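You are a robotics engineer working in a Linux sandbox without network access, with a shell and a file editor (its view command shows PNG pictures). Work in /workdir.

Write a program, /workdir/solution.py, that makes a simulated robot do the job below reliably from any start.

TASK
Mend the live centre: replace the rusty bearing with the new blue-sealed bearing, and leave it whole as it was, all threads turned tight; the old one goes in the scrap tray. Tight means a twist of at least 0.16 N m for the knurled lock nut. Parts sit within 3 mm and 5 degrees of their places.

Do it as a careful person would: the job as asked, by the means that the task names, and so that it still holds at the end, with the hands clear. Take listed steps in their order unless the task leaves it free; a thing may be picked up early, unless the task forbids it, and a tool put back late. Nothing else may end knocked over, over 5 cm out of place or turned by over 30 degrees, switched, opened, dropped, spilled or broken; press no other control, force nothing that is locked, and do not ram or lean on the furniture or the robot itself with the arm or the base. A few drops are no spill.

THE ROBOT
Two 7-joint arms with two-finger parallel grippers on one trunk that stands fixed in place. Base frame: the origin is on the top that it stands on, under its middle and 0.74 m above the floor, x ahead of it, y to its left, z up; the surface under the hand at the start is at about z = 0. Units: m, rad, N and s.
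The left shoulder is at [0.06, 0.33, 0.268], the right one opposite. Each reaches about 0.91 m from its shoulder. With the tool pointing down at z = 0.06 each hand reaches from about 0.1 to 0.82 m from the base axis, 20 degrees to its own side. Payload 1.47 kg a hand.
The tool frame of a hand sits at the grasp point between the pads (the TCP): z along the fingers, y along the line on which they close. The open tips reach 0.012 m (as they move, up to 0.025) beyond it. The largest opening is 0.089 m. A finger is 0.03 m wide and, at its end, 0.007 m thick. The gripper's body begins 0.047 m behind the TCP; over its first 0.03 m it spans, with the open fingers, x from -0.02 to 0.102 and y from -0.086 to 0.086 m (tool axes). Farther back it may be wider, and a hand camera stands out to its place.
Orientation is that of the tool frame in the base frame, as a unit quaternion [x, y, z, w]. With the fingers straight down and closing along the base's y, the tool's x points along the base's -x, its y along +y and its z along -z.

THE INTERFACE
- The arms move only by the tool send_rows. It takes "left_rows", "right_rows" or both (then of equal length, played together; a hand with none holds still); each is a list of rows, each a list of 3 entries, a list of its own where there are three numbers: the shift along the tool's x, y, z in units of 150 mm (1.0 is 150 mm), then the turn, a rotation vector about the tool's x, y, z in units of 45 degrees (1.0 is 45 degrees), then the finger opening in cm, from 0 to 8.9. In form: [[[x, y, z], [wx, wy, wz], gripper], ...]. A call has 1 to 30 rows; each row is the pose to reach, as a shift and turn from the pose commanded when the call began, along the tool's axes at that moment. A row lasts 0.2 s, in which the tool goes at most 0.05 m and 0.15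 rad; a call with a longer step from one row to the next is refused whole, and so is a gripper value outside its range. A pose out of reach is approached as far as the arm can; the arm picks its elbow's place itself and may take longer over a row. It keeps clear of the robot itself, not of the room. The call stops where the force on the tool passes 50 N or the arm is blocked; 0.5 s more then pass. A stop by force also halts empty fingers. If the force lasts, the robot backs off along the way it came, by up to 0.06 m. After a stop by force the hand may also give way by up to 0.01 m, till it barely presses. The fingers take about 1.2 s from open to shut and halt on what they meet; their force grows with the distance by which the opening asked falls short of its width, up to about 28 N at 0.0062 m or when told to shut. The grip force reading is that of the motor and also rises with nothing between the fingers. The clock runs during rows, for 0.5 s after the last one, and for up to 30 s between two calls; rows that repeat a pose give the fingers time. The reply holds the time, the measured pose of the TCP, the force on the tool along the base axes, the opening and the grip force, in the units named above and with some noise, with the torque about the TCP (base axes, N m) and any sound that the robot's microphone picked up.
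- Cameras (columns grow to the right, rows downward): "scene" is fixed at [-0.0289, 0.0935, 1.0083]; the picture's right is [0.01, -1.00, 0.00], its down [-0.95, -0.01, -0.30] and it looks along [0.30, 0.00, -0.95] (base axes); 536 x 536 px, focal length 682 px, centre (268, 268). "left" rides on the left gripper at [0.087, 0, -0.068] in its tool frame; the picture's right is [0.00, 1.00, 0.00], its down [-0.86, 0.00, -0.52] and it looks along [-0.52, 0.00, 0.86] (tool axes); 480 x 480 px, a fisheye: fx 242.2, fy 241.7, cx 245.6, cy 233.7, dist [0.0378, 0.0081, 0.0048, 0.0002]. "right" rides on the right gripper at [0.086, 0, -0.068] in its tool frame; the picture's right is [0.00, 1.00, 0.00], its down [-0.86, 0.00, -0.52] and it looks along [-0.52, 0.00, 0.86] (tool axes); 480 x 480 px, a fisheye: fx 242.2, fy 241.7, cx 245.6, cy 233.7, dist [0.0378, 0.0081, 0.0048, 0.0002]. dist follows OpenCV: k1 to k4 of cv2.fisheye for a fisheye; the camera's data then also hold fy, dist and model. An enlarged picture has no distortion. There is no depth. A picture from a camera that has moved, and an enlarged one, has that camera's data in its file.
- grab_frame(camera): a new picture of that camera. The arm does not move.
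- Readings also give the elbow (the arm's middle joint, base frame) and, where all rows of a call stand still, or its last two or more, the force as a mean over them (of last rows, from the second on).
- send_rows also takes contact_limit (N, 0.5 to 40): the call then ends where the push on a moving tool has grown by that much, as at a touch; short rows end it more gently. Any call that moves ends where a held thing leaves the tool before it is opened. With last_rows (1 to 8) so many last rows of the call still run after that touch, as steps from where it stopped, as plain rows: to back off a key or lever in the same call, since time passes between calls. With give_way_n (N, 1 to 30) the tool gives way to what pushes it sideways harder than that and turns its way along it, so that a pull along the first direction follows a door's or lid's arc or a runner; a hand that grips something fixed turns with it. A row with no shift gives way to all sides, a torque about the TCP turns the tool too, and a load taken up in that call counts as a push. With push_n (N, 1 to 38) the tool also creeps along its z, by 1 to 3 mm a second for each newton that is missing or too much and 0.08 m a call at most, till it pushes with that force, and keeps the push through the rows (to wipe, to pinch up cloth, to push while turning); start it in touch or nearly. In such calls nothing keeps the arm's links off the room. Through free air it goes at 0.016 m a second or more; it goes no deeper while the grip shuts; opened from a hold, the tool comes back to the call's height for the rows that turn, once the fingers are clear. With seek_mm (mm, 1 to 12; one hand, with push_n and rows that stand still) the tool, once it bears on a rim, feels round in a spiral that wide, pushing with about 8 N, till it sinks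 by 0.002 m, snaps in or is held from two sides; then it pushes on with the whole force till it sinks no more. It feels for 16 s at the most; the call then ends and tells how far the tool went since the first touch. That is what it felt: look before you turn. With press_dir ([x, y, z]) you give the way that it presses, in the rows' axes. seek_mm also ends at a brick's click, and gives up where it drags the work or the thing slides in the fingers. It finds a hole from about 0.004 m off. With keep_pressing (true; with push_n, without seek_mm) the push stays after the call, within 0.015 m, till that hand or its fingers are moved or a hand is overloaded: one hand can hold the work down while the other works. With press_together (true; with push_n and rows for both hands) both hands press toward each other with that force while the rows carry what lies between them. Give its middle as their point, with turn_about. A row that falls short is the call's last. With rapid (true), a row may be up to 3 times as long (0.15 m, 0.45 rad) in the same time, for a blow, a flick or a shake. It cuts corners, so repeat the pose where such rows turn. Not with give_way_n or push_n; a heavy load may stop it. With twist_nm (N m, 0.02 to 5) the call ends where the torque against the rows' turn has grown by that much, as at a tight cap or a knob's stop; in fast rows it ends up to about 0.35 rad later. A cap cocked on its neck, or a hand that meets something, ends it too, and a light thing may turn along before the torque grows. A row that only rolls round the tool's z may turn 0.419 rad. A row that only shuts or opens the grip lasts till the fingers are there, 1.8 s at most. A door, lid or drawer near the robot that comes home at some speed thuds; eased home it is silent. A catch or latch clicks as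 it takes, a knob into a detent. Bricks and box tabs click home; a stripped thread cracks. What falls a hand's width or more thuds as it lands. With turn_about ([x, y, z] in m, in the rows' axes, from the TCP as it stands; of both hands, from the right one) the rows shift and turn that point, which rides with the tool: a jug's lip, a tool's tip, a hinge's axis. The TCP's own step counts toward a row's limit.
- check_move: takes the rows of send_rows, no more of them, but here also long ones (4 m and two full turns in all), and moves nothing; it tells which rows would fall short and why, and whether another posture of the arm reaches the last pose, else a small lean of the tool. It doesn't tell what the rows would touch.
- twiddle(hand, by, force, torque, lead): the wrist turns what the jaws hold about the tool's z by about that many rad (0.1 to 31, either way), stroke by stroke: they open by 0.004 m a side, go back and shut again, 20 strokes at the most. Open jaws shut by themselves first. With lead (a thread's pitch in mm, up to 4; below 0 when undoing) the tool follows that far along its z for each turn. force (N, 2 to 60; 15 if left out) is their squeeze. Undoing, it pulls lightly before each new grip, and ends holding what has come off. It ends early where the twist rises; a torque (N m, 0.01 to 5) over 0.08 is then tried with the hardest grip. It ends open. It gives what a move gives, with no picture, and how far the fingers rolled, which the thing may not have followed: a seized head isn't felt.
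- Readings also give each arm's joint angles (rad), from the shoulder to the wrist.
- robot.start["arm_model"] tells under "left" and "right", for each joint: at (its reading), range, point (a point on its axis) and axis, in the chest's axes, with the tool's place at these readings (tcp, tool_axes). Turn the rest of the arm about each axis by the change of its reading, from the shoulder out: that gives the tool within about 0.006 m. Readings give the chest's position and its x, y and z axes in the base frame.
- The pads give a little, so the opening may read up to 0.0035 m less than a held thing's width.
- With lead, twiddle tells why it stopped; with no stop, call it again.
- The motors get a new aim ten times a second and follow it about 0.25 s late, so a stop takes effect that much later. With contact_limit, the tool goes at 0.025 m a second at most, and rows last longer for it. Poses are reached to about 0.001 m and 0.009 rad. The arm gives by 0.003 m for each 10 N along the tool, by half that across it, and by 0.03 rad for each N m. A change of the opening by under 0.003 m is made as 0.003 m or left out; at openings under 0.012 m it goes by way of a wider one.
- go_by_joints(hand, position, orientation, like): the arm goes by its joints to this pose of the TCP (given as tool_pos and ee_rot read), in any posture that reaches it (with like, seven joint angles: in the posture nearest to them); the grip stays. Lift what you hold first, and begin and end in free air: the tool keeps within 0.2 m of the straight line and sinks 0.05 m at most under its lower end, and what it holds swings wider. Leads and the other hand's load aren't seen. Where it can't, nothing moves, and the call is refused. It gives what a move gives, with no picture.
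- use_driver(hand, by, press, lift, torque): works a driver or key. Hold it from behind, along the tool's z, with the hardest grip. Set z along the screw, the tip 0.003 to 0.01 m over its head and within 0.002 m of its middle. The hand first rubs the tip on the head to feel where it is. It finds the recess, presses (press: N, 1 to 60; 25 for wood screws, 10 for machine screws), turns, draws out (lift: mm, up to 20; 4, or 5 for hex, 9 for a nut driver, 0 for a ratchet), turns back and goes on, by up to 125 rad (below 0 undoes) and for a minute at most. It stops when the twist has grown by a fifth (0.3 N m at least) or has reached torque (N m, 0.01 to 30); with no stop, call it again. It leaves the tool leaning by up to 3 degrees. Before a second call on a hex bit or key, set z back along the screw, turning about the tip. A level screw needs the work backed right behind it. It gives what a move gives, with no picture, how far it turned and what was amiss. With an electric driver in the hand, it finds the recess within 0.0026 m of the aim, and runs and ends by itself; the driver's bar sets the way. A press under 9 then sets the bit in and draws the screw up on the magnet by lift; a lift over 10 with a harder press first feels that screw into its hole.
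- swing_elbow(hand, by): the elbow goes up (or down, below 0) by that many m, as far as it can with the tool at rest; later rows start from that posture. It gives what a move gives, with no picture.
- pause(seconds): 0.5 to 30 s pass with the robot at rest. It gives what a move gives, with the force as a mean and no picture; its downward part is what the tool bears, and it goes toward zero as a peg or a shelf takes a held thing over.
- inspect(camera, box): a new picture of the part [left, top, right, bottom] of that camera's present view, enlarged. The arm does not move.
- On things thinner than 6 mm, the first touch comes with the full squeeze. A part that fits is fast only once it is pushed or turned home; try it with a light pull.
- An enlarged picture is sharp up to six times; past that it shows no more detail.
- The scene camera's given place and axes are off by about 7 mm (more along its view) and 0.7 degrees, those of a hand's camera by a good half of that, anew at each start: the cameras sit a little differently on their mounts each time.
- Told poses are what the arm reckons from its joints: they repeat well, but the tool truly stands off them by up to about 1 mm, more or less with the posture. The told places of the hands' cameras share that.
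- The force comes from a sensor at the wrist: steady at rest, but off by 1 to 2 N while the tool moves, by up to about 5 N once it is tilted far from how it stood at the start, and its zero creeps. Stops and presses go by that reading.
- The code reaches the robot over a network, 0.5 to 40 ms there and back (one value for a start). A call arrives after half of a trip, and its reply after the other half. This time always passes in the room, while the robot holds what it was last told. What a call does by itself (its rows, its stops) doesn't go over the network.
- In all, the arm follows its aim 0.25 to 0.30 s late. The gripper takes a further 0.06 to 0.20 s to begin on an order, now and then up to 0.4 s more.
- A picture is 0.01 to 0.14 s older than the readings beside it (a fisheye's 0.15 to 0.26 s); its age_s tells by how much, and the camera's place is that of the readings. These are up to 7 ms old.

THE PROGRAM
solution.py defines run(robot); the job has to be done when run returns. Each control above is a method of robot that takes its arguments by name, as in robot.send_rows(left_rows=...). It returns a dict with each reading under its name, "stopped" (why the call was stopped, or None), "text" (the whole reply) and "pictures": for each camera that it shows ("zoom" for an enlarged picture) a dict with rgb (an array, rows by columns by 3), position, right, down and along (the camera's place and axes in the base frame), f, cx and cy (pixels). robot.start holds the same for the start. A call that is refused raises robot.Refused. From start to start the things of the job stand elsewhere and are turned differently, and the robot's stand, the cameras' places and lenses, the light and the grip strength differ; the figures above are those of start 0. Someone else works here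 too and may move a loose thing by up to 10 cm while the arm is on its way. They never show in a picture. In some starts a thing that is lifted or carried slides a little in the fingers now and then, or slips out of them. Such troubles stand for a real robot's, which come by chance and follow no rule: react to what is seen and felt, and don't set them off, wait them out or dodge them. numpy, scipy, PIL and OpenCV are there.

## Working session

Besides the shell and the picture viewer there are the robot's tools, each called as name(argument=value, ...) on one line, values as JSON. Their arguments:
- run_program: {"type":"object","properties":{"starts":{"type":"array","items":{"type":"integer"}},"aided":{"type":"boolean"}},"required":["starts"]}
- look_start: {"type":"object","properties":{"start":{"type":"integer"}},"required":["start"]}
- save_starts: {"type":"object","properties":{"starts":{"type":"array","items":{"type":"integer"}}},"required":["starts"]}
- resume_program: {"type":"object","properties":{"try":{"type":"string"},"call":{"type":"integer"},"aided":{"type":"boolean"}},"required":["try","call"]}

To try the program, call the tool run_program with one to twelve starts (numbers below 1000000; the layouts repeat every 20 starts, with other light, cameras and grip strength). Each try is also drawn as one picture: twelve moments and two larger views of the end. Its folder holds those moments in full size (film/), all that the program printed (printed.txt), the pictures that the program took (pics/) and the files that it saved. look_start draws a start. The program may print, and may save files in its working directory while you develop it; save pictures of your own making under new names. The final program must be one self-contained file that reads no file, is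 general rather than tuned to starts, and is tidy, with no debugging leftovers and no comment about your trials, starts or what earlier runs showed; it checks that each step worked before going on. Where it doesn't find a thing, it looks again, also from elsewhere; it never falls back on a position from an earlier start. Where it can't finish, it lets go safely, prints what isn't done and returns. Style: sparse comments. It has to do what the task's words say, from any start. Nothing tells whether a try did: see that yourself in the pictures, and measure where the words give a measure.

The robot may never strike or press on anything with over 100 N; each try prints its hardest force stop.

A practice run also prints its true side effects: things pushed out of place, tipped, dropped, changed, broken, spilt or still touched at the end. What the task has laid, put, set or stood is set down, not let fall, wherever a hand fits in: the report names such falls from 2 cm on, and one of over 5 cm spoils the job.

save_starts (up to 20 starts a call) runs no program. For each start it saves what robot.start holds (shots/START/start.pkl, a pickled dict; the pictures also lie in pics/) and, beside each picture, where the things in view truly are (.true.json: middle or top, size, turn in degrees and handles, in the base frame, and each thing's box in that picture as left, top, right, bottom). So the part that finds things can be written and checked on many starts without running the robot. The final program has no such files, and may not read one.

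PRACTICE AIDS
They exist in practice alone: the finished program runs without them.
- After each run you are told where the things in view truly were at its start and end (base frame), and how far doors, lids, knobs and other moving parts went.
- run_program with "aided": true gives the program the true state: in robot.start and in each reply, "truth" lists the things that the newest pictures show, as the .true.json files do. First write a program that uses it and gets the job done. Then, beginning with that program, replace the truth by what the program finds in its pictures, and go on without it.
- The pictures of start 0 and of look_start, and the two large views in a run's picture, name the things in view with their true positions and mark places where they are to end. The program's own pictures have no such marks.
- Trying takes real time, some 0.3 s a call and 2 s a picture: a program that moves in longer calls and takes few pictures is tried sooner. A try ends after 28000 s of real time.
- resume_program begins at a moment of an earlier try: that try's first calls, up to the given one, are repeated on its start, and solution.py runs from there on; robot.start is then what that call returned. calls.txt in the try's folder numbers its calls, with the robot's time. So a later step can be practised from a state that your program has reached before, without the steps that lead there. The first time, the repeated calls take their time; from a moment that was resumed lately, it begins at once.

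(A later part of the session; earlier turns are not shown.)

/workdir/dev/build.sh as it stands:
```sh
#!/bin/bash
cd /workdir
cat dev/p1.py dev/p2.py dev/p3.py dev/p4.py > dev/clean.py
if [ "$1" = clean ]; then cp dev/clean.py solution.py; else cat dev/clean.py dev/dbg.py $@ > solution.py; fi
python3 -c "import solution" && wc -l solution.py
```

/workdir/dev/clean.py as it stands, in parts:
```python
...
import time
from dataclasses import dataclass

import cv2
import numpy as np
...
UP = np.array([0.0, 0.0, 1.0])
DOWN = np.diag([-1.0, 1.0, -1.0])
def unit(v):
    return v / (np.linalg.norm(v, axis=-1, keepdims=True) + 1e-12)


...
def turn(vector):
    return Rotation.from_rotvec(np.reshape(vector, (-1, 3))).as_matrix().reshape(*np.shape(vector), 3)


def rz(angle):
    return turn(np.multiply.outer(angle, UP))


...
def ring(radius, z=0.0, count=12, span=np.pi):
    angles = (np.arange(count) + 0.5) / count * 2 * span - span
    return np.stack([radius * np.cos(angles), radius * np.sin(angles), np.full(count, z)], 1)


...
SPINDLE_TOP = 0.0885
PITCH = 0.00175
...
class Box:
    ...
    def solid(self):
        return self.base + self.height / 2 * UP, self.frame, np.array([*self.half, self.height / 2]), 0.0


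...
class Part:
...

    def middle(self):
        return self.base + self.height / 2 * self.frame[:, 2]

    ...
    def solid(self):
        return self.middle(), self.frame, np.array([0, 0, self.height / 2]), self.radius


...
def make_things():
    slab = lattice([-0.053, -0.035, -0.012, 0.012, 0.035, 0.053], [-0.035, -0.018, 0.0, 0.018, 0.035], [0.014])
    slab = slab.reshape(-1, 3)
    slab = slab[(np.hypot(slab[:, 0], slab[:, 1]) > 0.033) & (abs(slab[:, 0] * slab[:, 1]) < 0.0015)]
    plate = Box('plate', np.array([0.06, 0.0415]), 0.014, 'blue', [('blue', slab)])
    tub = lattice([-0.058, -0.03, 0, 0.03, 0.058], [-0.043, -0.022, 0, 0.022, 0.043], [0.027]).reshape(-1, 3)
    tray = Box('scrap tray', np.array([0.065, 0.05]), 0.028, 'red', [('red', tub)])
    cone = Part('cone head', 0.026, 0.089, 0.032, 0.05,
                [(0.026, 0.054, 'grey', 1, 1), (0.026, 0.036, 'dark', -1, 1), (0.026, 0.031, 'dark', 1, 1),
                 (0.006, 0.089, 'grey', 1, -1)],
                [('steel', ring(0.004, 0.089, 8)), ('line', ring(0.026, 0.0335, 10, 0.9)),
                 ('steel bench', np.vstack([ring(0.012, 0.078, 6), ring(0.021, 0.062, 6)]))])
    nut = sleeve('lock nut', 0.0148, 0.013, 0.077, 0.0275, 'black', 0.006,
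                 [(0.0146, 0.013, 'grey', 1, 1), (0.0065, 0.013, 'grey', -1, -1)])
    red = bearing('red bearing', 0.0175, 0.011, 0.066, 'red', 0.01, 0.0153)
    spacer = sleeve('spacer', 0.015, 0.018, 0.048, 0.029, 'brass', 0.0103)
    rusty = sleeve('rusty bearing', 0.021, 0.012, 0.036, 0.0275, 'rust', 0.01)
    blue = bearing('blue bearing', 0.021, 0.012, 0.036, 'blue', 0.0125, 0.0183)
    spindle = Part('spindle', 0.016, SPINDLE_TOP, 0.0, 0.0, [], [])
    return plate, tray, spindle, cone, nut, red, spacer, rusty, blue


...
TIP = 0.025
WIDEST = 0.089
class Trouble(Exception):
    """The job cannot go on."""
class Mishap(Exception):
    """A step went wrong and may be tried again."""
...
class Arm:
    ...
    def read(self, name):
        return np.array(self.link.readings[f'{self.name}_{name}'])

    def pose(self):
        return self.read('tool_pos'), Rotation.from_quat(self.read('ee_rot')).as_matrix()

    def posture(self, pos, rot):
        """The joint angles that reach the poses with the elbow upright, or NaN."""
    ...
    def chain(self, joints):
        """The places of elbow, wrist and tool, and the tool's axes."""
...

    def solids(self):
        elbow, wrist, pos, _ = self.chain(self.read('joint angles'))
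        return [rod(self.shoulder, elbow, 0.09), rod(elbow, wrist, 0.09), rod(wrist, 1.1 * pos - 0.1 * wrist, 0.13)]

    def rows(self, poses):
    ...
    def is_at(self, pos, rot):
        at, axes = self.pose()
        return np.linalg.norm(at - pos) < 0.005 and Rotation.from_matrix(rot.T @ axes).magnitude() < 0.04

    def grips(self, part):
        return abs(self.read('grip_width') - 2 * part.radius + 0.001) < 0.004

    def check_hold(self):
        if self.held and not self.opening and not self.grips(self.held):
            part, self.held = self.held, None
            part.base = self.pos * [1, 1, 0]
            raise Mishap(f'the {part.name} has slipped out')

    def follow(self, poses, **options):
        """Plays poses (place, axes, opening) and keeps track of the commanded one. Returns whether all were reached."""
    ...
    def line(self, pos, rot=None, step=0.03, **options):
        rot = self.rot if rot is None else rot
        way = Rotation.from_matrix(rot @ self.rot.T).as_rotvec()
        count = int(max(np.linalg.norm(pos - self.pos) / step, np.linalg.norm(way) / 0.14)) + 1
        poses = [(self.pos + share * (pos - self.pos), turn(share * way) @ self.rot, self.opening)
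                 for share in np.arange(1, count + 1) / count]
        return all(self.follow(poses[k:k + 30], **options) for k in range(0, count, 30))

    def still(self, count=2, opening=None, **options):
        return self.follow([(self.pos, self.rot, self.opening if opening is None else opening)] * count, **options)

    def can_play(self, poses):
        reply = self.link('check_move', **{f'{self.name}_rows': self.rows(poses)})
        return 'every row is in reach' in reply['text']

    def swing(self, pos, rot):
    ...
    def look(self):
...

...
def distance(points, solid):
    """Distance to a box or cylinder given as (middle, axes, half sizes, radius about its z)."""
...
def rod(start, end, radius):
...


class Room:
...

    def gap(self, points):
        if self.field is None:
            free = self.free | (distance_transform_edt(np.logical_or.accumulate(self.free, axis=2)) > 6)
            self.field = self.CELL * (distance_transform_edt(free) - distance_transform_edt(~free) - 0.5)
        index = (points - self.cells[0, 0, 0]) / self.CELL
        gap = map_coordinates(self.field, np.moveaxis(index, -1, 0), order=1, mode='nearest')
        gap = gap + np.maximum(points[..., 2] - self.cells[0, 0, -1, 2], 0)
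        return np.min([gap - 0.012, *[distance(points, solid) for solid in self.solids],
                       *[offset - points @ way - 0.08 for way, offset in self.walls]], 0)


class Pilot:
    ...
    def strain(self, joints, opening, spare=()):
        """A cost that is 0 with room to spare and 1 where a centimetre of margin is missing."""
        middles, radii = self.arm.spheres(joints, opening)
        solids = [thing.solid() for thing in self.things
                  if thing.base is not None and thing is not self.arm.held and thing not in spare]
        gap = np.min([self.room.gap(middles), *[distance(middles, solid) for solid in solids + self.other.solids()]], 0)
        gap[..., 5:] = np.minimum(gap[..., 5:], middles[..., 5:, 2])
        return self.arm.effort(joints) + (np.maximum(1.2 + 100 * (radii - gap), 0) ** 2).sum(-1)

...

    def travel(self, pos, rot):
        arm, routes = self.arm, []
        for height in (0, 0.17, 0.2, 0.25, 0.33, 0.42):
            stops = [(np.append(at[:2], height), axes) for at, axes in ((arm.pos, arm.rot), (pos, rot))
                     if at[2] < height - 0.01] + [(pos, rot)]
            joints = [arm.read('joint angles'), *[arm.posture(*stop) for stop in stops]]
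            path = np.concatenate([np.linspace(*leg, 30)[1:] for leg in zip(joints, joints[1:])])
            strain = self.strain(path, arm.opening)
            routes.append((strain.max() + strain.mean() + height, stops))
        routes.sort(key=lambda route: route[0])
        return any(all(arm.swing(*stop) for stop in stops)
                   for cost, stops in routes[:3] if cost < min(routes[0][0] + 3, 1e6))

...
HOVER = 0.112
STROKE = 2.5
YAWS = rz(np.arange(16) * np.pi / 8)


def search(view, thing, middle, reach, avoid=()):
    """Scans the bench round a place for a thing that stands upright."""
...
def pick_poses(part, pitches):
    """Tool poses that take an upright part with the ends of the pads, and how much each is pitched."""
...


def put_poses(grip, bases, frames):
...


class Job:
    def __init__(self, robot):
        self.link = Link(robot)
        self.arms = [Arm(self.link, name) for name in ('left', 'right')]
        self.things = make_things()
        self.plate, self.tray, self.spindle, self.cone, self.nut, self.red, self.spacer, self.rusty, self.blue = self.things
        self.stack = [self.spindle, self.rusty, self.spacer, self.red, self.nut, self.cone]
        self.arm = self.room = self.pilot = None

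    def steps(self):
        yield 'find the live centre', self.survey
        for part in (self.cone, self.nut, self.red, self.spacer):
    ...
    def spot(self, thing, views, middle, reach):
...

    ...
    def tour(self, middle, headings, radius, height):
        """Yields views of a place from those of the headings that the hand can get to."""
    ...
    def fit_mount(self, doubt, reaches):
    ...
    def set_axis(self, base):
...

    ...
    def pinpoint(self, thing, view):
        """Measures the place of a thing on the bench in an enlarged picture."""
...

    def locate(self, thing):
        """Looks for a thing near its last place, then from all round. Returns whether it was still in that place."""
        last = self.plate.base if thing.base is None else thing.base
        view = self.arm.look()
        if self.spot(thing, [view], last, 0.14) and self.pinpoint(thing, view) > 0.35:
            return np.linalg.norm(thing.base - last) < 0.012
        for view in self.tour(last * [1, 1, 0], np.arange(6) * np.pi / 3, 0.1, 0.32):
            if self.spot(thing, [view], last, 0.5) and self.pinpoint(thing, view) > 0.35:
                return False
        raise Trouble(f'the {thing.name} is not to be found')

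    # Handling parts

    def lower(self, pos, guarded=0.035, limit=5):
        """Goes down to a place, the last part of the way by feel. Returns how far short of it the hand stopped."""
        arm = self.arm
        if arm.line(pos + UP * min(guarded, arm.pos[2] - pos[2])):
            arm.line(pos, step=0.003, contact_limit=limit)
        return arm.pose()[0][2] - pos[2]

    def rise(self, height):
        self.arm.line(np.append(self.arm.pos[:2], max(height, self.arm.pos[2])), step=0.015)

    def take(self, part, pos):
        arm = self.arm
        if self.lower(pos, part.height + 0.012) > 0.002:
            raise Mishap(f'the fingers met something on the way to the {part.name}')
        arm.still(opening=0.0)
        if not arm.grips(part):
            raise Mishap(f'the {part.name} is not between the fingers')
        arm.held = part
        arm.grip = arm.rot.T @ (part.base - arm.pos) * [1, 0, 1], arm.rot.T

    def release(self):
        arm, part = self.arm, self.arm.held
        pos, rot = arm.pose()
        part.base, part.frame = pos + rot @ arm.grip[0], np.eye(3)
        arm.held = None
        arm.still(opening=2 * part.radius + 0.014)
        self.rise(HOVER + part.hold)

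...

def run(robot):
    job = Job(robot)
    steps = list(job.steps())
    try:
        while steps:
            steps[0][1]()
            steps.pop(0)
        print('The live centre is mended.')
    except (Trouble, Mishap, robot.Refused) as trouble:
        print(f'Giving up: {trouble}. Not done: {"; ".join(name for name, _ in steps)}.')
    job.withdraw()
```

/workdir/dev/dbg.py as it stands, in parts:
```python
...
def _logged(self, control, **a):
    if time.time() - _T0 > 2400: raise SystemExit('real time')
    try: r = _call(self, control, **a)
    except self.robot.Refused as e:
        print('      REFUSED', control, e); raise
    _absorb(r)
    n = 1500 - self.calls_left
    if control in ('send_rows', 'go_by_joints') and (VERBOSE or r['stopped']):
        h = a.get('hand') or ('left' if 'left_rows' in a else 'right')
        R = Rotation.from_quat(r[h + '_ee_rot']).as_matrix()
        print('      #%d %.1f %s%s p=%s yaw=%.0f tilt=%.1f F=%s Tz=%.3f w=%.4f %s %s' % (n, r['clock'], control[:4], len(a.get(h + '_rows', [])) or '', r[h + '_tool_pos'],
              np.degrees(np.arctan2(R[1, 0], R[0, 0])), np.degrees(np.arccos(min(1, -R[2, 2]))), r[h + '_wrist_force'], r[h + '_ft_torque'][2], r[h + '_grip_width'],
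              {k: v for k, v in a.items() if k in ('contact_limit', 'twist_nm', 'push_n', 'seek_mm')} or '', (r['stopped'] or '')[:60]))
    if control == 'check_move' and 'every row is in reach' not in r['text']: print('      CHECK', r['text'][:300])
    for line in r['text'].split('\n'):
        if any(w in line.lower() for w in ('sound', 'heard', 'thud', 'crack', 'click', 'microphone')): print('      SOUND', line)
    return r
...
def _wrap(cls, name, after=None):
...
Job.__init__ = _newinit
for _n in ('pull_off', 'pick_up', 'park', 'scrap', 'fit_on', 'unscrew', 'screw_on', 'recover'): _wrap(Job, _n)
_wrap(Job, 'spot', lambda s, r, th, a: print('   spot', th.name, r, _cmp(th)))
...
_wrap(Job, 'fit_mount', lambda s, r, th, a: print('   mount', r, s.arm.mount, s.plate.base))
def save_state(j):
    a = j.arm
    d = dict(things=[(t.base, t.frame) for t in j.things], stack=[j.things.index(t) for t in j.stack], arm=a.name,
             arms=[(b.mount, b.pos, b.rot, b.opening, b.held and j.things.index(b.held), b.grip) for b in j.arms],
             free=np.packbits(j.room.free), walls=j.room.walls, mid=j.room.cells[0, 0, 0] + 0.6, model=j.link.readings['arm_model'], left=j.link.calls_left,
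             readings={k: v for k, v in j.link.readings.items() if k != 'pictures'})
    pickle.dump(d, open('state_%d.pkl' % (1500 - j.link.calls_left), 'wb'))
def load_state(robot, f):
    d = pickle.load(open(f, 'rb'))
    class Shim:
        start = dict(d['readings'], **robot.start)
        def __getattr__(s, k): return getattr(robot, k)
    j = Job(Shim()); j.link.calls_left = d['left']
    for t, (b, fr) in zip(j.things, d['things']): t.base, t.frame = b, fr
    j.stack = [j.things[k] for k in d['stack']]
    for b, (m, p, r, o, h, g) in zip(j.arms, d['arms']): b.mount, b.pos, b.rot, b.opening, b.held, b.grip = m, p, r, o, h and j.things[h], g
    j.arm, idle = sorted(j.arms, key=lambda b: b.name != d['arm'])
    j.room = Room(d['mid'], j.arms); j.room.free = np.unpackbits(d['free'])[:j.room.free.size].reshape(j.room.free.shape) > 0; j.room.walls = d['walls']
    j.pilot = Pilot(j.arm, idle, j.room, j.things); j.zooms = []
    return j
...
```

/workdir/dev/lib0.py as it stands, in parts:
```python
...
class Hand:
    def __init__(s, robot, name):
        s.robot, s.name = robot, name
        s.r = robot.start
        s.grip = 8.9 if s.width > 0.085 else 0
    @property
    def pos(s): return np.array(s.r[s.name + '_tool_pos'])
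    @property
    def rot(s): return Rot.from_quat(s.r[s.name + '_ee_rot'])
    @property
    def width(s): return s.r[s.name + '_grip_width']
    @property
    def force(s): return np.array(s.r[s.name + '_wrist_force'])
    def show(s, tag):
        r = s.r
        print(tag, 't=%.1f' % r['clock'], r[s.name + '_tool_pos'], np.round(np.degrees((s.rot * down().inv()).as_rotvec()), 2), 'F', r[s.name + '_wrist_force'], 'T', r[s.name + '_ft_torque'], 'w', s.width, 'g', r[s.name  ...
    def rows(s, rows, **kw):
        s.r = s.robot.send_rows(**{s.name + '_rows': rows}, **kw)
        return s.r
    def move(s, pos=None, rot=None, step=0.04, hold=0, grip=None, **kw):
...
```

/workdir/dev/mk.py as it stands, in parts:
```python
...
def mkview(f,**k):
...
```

```bash
cd /workdir; cp dev/p3.py dev/p3_old.py; cp dev/p4.py dev/p4_old.py; python3 - <<'E'
import re
s=open('dev/p3.py').read()
s=s.replace('''    def solids(self):
        elbow, wrist, pos, _ = self.chain(self.read('joint angles'))
        return [rod(self.shoulder, elbow, 0.09), rod(elbow, wrist, 0.09), rod(wrist, 1.1 * pos - 0.1 * wrist, 0.13)]
''','''    def gap(self, points):
        joints = [self.shoulder, *self.chain(self.read('joint angles'))[:3]]
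        return np.min([distance(points, rod(*ends, 0.0)) for ends in zip(joints, joints[1:])], 0) - 0.125
''')
s=s.replace('''        gap = np.min([self.room.gap(middles), *[distance(middles, solid) for solid in solids + self.other.solids()]], 0)
''','''        gap = np.min([self.room.gap(middles), self.other.gap(middles), *[distance(middles, s) for s in solids]], 0)
''')
old=s[s.index("    def travel(self, pos, rot):"):]
new='''    def turning_cost(self, places, rots, angle, opening, spare):
        joints = self.arm.posture(places, rz(np.linspace(0, angle, 7))[:, None] @ rots)
        return self.strain(joints, opening, spare).max(0) + 1000 * (np.ptp(joints[..., 6], axis=0) > np.pi)

    def travel(self, pos, rot):
        arm, routes = self.arm, []
        if arm.is_at(pos, rot):
            return arm.line(pos, rot)
        for height in (0, 0.17, 0.2, 0.25, 0.33, 0.42):
            stops = [(np.append(at[:2], height), axes) for at, axes in ((arm.pos, arm.rot), (pos, rot))
                     if at[2] < height - 0.01] + [(pos, rot)]
            joints = [arm.read('joint angles'), *[arm.posture(*stop) for stop in stops]]
            path = np.concatenate([np.linspace(*leg, 30)[1:] for leg in zip(joints, joints[1:])])
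            strain = self.strain(path, arm.opening)
            routes.append((strain.max() + strain.mean() + height, stops))
        routes.sort(key=lambda route: route[0])
        return any(all(arm.swing(*stop) for stop in stops)
                   for cost, stops in routes[:3] if cost < min(routes[0][0] + 3, 1e6))

    def hover(self, places, rots, lift, opening, extra=0.0, spare=()):
        """Goes to where the hand can come straight forward to the best of the given poses. Returns its index."""
        arm = self.arm
        behind = places - lift * rots[:, :, 2]
        joints = arm.posture(behind, rots)
        cost = self.cost(places, rots, opening, spare) + self.strain(joints, opening, spare) + extra
        cost = cost + 0.05 * np.nan_to_num(abs(joints - arm.read('joint angles')).max(-1))
        for best in np.argsort(cost)[:8]:
            if (cost[best] < 100 and self.travel(behind[best], rots[best])
                    and arm.can_play([(places[best], rots[best], arm.opening)])):
                return best
        raise Mishap('the hand cannot get there')
'''
s=s.replace(old,new)
s=s.replace('''            part, self.held = self.held, None
            part.base = self.pos * [1, 1, 0]
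''','''            part, self.held = self.held, None
            part.base = self.pos * [1, 1, 0]
''')
open('dev/p3.py','w').write(s)

s=open('dev/p4.py').read()
a=s.index("    def locate(self, thing):")
b=s.index("def run(robot):")
new='''    def locate(self, thing):
        """Looks for a thing near its last place, then from all round. Returns whether it was still in that place."""
        last = self.plate.base if thing.base is None else thing.base
        stand = self.arm.pos, self.arm.rot
        views = chain([self.arm.look()], self.tour(last * [1, 1, 0], np.arange(6) * np.pi / 3, 0.1, 0.32))
        for view, reach in zip(views, chain([0.14], repeat(0.5))):
            if self.spot(thing, [view], last, reach) and self.pinpoint(thing, view) > 0.35:
                return np.linalg.norm(thing.base - last) < 0.012 and self.pilot.travel(*stand)
        raise Trouble(f'the {thing.name} is not to be found')

    # Handling parts

    def lower(self, pos, guarded=0.035, limit=5, step=0.003):
        """Goes forward to a place, the last part of the way by feel. Returns how far short of it the hand stopped."""
        arm = self.arm
        way = arm.rot[:, 2]
        if (pos - arm.pos) @ way < guarded or arm.line(pos - guarded * way):
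            arm.line(pos, step=step, contact_limit=limit)
        return (pos - arm.pose()[0]) @ way

    def rise(self, height):
        self.arm.line(self.arm.pos - self.arm.rot[:, 2] * max(height - self.arm.pos[2], 0), step=0.015)

    def take(self, part, pos):
        arm = self.arm
        if self.lower(pos, part.height + 0.012) > 0.002:
            raise Mishap(f'the fingers met something on the way to the {part.name}')
        arm.still(opening=0.0)
        if not arm.grips(part):
            raise Mishap(f'the {part.name} is not between the fingers')
        arm.held, self.centred = part, False
        arm.grip = arm.rot.T @ (part.base - arm.pos) * [1, 0, 1], arm.rot.T

    def centre(self, part):
        """Grips a standing part again after a quarter turn, which leaves it in the middle of the hand."""
        arm = self.arm
        first = arm.pose()[0]
        arm.opening = 2 * part.radius + 0.012
        arm.follow([(arm.pos, arm.rot, arm.opening), *self.roll(QUARTER)])
        arm.still(opening=0.0)
        second, rot = arm.pose()
        arm.grip, self.centred = (np.array([(first - second) @ rot[:, 0], 0, arm.grip[0][2]]), arm.rot.T), True

    def release(self):
        arm, part = self.arm, self.arm.held
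        pos, rot = arm.pose()
        part.base, part.frame = pos + rot @ arm.grip[0], np.eye(3)
        arm.held = None
        arm.still(opening=2 * part.radius + 0.014)
        self.rise(HOVER + part.hold)

    def pull_off(self, part):
        arm = self.arm
        arm.still(1, 2 * part.radius + 0.016)
        places, rots, _ = pick_poses(part, [0])
        best = self.pilot.hover(places, rots, HOVER - part.base[2], arm.opening, spare=self.stack)
        self.take(part, places[best])
        self.stack.remove(part)
        if not arm.line(places[best] + (HOVER - part.base[2]) * UP, step=0.005):
            raise Mishap(f'the {part.name} does not come off')

    def pick_up(self, part):
        arm = self.arm
        arm.still(1, min(2 * part.radius + 0.024, WIDEST))
        if part.base is None:
            self.locate(part)
        for _ in range(5):
            places, rots, pitch = pick_poses(part, PITCHES)
            turning = self.pilot.turning_cost(places, rots, QUARTER, 2 * part.radius + 0.012, [part]) + 100 * pitch
            best = self.pilot.hover(places, rots, HOVER, arm.opening, np.minimum(turning, 4 + 4 * pitch), [part])
            if self.locate(part):
                self.take(part, pick_poses(part, PITCHES)[0][best])
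                if turning[best] < 4:
                    self.centre(part)
                self.rise(arm.pos[2] + HOVER)
                return
        raise Mishap(f'the {part.name} does not stay in its place')

    def fetch(self, part):
        if self.arm.held:
            return
        if part not in self.stack:
            self.pick_up(part)
        elif part is self.nut:
            self.unscrew()
        else:
            self.pull_off(part)

    def set_down(self, pos):
        short = self.lower(pos + 0.004 * self.arm.rot[:, 2], 0.03, 4)
        if not 0.0005 < short < 0.014:
            raise Mishap(f'the {self.arm.held.name} was not felt to land')
        self.release()

    def park(self, part):
        arm = self.arm
        spots = self.plate.base + np.concatenate([ring(radius, count=24) for radius in np.arange(0.1, 0.32, 0.03)])
        others = [thing for thing in self.things if thing.base is not None and thing is not part]
        room = np.min([distance(spots, thing.solid()) - (0.03 if thing is self.cone else 0) for thing in others], 0)
        room = np.minimum(room, self.room.gap(spots + 0.01 * UP)) - part.radius - (0.03 if part is self.cone else 0)
        reach = np.linalg.norm((spots - arm.shoulder)[:, :2], axis=1)
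        extra = (np.maximum(5 - 100 * room, 0) ** 2 + 10 * np.linalg.norm(spots - self.plate.base, axis=1)
                 + 40 * np.maximum(abs(reach - 0.45) - 0.15, 0))
        keep = np.argsort(extra)[:40]
        spots, frames = np.repeat(spots[keep], len(YAWS), 0), np.tile(YAWS, (len(keep), 1, 1))
        opening = 2 * part.radius + 0.024
        turning = self.pilot.turning_cost(spots + part.hold * UP, frames @ DOWN, QUARTER, opening, ())
        extra = extra[keep] + np.minimum(turning.reshape(len(keep), -1).min(1), 20)
        places, rots = put_poses(arm.grip, spots, frames)
        best = self.pilot.hover(places, rots, HOVER, opening, np.repeat(extra, len(YAWS)))
        self.set_down(places[best])
        part.base[2] = 0.0

    def scrap(self, part):
        arm, tray = self.arm, self.tray
        if tray.base is None:
            self.locate(tray)
        for _ in range(5):
            leans = np.repeat([0, -0.15, 0.15, -0.3, 0.3, -0.45, 0.45], len(YAWS))
            frames = turn(leans[:, None] * unit(np.cross(UP, tray.base - arm.shoulder))) @ np.tile(YAWS, (7, 1, 1))
            floor = UP * (0.004 + part.radius * np.sin(abs(leans)))[:, None]
            places, rots = put_poses(arm.grip, tray.base + floor, frames)
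            extra = 4 * abs(leans) + 2 * (rots[:, :, 1] @ tray.frame[:, 1]) ** 2
            best = self.pilot.hover(places, rots, HOVER, 2 * part.radius + 0.014, extra, [tray])
            if self.locate(tray):
                self.set_down(put_poses(arm.grip, tray.base + floor, frames)[0][best])
                if self.locate(tray):
                    return
                break
        raise Mishap('the scrap tray does not stay in its place')

    def fit_on(self, part):
        if not self.centred:
            self.park(part)
            self.pick_up(part)
        self.centred = False
        if abs(self.arm.grip[1][0, 2]) > 0.05:
            raise Mishap(f'the {part.name} could not be taken from straight above')
        if part is self.nut:
            self.screw_on()
        else:
            self.slide_on(part)
        self.release()
        self.stack.append(part)
        part.base = self.plate.base + self.feel_height(part) * UP
        if abs(part.base[2] - part.seat) > 0.0025:
            raise Mishap(f'the {part.name} does not lie on its seat')

    def slide_on(self, part):
        arm = self.arm
        places, rots = put_poses(arm.grip, self.plate.base + part.seat * UP, YAWS)
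        best = self.pilot.hover(places, rots, HOVER - part.seat, 2 * part.radius + 0.014, spare=self.stack)
        for _ in range(3):
            short = self.lower(places[best] - 0.003 * UP, 1, 8, 0.002)
            if short < 0.005:
                return
        if short > 0.011:
            raise Mishap(f'the {part.name} does not go down to its seat')

    def feel_height(self, part):
        """Sets the fingertips on a part, astride the spindle. Returns how high its underside lies."""
        arm = self.arm
        arm.still(1, 0.023)
        seated = self.plate.base + (part.seat + part.shoulder + TIP) * UP
        lift = HOVER + 0.012 - part.seat - min(part.shoulder, 0.06)
        self.pilot.hover(np.tile(seated, (len(YAWS), 1)), YAWS @ DOWN, lift, arm.opening, spare=self.stack)
        short = self.lower(seated - 0.004 * UP, 1)
        self.rise(seated[2] + lift)
        return part.seat + short - 0.004

    # The nut

    def roll(self, angle, step=0.418, lead=0.0):
        """Poses that turn the hand about the upright, anticlockwise from above, rising by the lead at each turn."""
        arm = self.arm
        angles = np.linspace(0, angle, int(abs(angle) / step) + 2)[1:]
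        return [(arm.pos + lead * a / (2 * np.pi) * UP, rz(a) @ arm.rot, arm.opening) for a in angles]

    def hover_for_nut(self, angle):
        """Goes over the spindle, turned so that the wrist is free for a stroke."""
        arm, nut = self.arm, self.nut
        rots = YAWS @ DOWN
        places = self.plate.base + nut.seat * UP - rots @ (arm.grip[0] if arm.held else nut.hold * UP)
        turning = self.pilot.turning_cost(places, rots, angle, 0.045, self.stack)
        self.pilot.hover(places, rots, HOVER - nut.seat, 0.045, turning, self.stack)

    def regrip(self, rot, height):
        """Opens the hand, turns it back and shuts it on the nut again. Returns the force and twist while it was open."""
        arm = self.arm
        arm.opening = 2 * self.nut.radius + 0.012
        back = self.roll(Rotation.from_matrix(rot @ arm.rot.T).as_rotvec()[2])
        pos = self.plate.base + (height + self.nut.hold) * UP
        arm.follow([(arm.pos, arm.rot, arm.opening), *back, (pos, rot, arm.opening)])
        zero = arm.read('wrist_force')[2], arm.read('ft_torque')[2]
        arm.still(1, 0.0)
        return zero

    def unscrew(self):
        arm, nut = self.arm, self.nut
        arm.still(1, 2 * nut.radius + 0.014)
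        self.hover_for_nut(STROKE)
        start, weight = arm.rot, arm.read('wrist_force')[2]
        self.take(nut, nut.base + nut.hold * UP)
        height, centres = nut.base[2], []
        for stroke in range(26):
            before = arm.pose()[0]
            poses = self.roll(STROKE, 0.418 if stroke else 0.12, PITCH)
            arm.follow([*poses, *[(poses[-1][0] + 0.003 * UP, *poses[-1][1:])] * 3])
            height = min(height + PITCH * STROKE / (2 * np.pi), SPINDLE_TOP)
            if weight - arm.read('wrist_force')[2] < 3 and arm.line(arm.pos + 0.012 * UP, step=0.002, contact_limit=6):
                self.stack.remove(nut)
                arm.grip = nut.hold * UP, arm.rot.T
                self.fit_mount(1e-6, (0.003, 0.0015, 0.0015))
                self.rise(HOVER + nut.hold)
                return
            # A nut that sits off the hand's axis leads the hand round the spindle's.
            after, rot = arm.pose()
            chord = start[:, 0] - rot[:, 0]
            offset = (after - before) @ chord / (chord @ chord)
            centres.append((before + after + offset * (start[:, 0] + rot[:, 0])) / 2)
            self.set_axis(np.mean(centres[len(centres) // 2:], 0) * [1, 1, 0])
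            weight, _ = self.regrip(start, height)
        raise Trouble('the lock nut does not come off')

    def screw_on(self):
        arm, nut = self.arm, self.nut
        self.hover_for_nut(-STROKE)
        start, height = arm.rot, SPINDLE_TOP
        self.lower(arm.pos + (SPINDLE_TOP - 0.004 - HOVER) * UP, 1, 4, 0.002)
        for stroke in range(26):
            free = arm.follow(self.roll(-STROKE, 0.418 if stroke else 0.1, PITCH), twist_nm=0.12)
            height = max(height - free * PITCH * STROKE / (2 * np.pi), nut.seat)
            _, zero = self.regrip(start, height)
            if not free:
                if self.tighten(zero):
                    return
                self.regrip(start, height)
        self.release()
        self.stack.append(nut)
        nut.base = self.plate.base + self.feel_height(nut) * UP
        raise Mishap('the lock nut does not come tight')

    def tighten(self, zero):
        """Turns on in small steps and reads the twist at rest. Returns whether the nut has borne enough of it."""
        most = 0.0
        for _ in range(35):
            self.arm.follow(self.roll(-0.04) * 3)
            most = max(most, self.arm.read('ft_torque')[2] - zero)
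            if most > 2 * TIGHT:
                break
        print(f'The lock nut has taken {most:.2f} N m.')
        return most > 1.4 * TIGHT

    # Seeing it through

    def persist(self, step, part):
        for _ in range(6):
            try:
                self.fetch(part)
                step(part)
                return
            except Mishap as mishap:
                print(f'Trying again: {mishap}.')
                self.recover(part)
        raise Trouble(f'the {part.name} could not be handled')

    def recover(self, part):
        arm = self.arm
        if not arm.held:
            arm.still(1, min(2 * part.radius + 0.024, WIDEST))
        self.rise(HOVER + part.hold)

    def withdraw(self):
        if self.arm:
            self.rise(0.22)


'''
s=s[:a]+new+s[b:]
s=s.replace('''STROKE = 2.5
''','''STROKE = 2.5
QUARTER = np.pi / 2
TIGHT = 0.16
PITCHES = [0, -0.2, 0.2, -0.4, 0.4, -0.55, 0.55, -0.7, 0.7, -0.85, 0.85]
''')
s=s.replace('''        self.arm = self.room = self.pilot = None
''','''        self.arm = self.room = self.pilot = None
        self.zooms = []
        self.centred = False
''')
open('dev/p4.py','w').write(s)
s=open('dev/p1.py').read()
s=s.replace("from dataclasses import dataclass\n","from dataclasses import dataclass\nfrom itertools import chain, repeat\n")
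open('dev/p1.py','w').write(s)
s=open('dev/p2.py').read()
s=s.replace('''    def middle(self):
''','''    @property
    def shoulder(self):
        """The height at which fingertips astride the spindle come to rest on the part."""
        return min(self.height, 0.0795)

    def middle(self):
''')
s=s.replace('''                 [(0.0146, 0.013, 'grey', 1, 1), (0.0065, 0.013, 'grey', -1, -1)])
''','''                 [(0.0146, 0.013, 'grey', 1, 1), (0.0065, 0.013, 'grey', -1, -1)])
    nut.probes = [('black steel', ring(0.0115, 0.013)),
                  ('black', np.vstack([ring(0.0145, 0.005, 6, 0.9), ring(-0.003, 0.013, 3, 1.0)]))]
''')
open('dev/p2.py','w').write(s)
s=open('dev/dbg.py').read()
s=s.replace("'unscrew', 'screw_on', 'recover')","'unscrew', 'screw_on', 'recover', 'centre')")
s=s.replace("def save_state(j):","_wrap(Job, 'feel_height', lambda s, r, th, a: print('   felt', th.name, '%.1f mm over its seat' % (1000 * (r - th.seat))))\ndef save_state(j):")
s=s.replace("""    except self.robot.Refused as e:
        print('      REFUSED', control, e); raise""","""    except self.robot.Refused as e:
        self.calls_left += 1
        print('      REFUSED', control, e); raise""")
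s=s.replace("left=j.link.calls_left,","left=j.link.calls_left, centred=j.centred,")
s=s.replace("j.zooms = []","j.zooms = []; j.centred = d.get('centred', False)")
open('dev/dbg.py','w').write(s)
E
dev/build.sh
cat > dev/t10.py <<'E'
import sys,pickle,time,glob; sys.path.insert(0,'dev')
from load import *; from mont import mont
exec(open('dev/clean.py').read()); exec(open('dev/mk.py').read())
np.set_printoptions(precision=3, suppress=True, linewidth=200)
things=make_things(); nut=things[4]
for f in sorted(glob.glob('runs/008_start8/pics/*_right.png'))[-12:]:
    v=mkview(f,mount=np.array([-0.0037,0.0057,0.002,-0.0024,-0.0031,-0.0008]))
    b=np.array([0.078,0.0845,0]); print(f,search(v,nut,b,0.02)[:2],search(v,nut,b,0.5)[:2])
E
python3 dev/t10.py
```

```text
1153 solution.py
runs/008_start8/pics/416_right.png (np.float64(0.9533278346061707), array([0.077, 0.084, 0.   ])) (np.float64(0.9533278346061707), array([0.077, 0.085, 0.   ]))
runs/008_start8/pics/418_right.png (np.float64(0.863049733278995), array([0.078, 0.084, 0.   ])) (np.float64(0.863049733278995), array([0.078, 0.085, 0.   ]))
runs/008_start8/pics/425_right.png (np.float64(0.9688140153884888), array([0.077, 0.084, 0.   ])) (np.float64(0.9688140153884888), array([0.077, 0.085, 0.   ]))
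runs/008_start8/pics/427_right.png (np.float64(0.8518836614878182), array([0.078, 0.084, 0.   ])) (np.float64(0.8518836614878182), array([0.078, 0.085, 0.   ]))
runs/008_start8/pics/431_right.png (np.float64(0.9598710536956787), array([0.077, 0.084, 0.   ])) (np.float64(0.9598710536956787), array([0.077, 0.085, 0.   ]))
runs/008_start8/pics/433_right.png (np.float64(0.909035259650615), array([0.078, 0.084, 0.   ])) (np.float64(0.909035259650615), array([0.078, 0.085, 0.   ]))
runs/008_start8/pics/437_right.png (np.float64(0.9589539766311646), array([0.077, 0.084, 0.   ])) (np.float64(0.9589539766311646), array([0.077, 0.085, 0.   ]))
runs/008_start8/pics/440_right.png (np.float64(0.8406432947612394), array([0.078, 0.084, 0.   ])) (np.float64(0.8406432947612394), array([0.078, 0.085, 0.   ]))
runs/008_start8/pics/444_right.png (np.float64(0.9915200471878052), array([0.078, 0.084, 0.   ])) (np.float64(0.9915200471878052), array([0.078, 0.085, 0.   ]))
runs/008_start8/pics/446_right.png (np.float64(0.8430030990843029), array([0.078, 0.084, 0.   ])) (np.float64(0.8430030990843029), array([0.078, 0.085, 0.   ]))
runs/008_start8/pics/450_right.png (np.float64(0.9772469997406006), array([0.077, 0.084, 0.   ])) (np.float64(0.9772469997406006), array([0.077, 0.085, 0.   ]))
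runs/008_start8/pics/452_right.png (np.float64(0.8985545015962515), array([0.078, 0.084, 0.   ])) (np.float64(0.8985545015962515), array([0.078, 0.085, 0.   ]))
```

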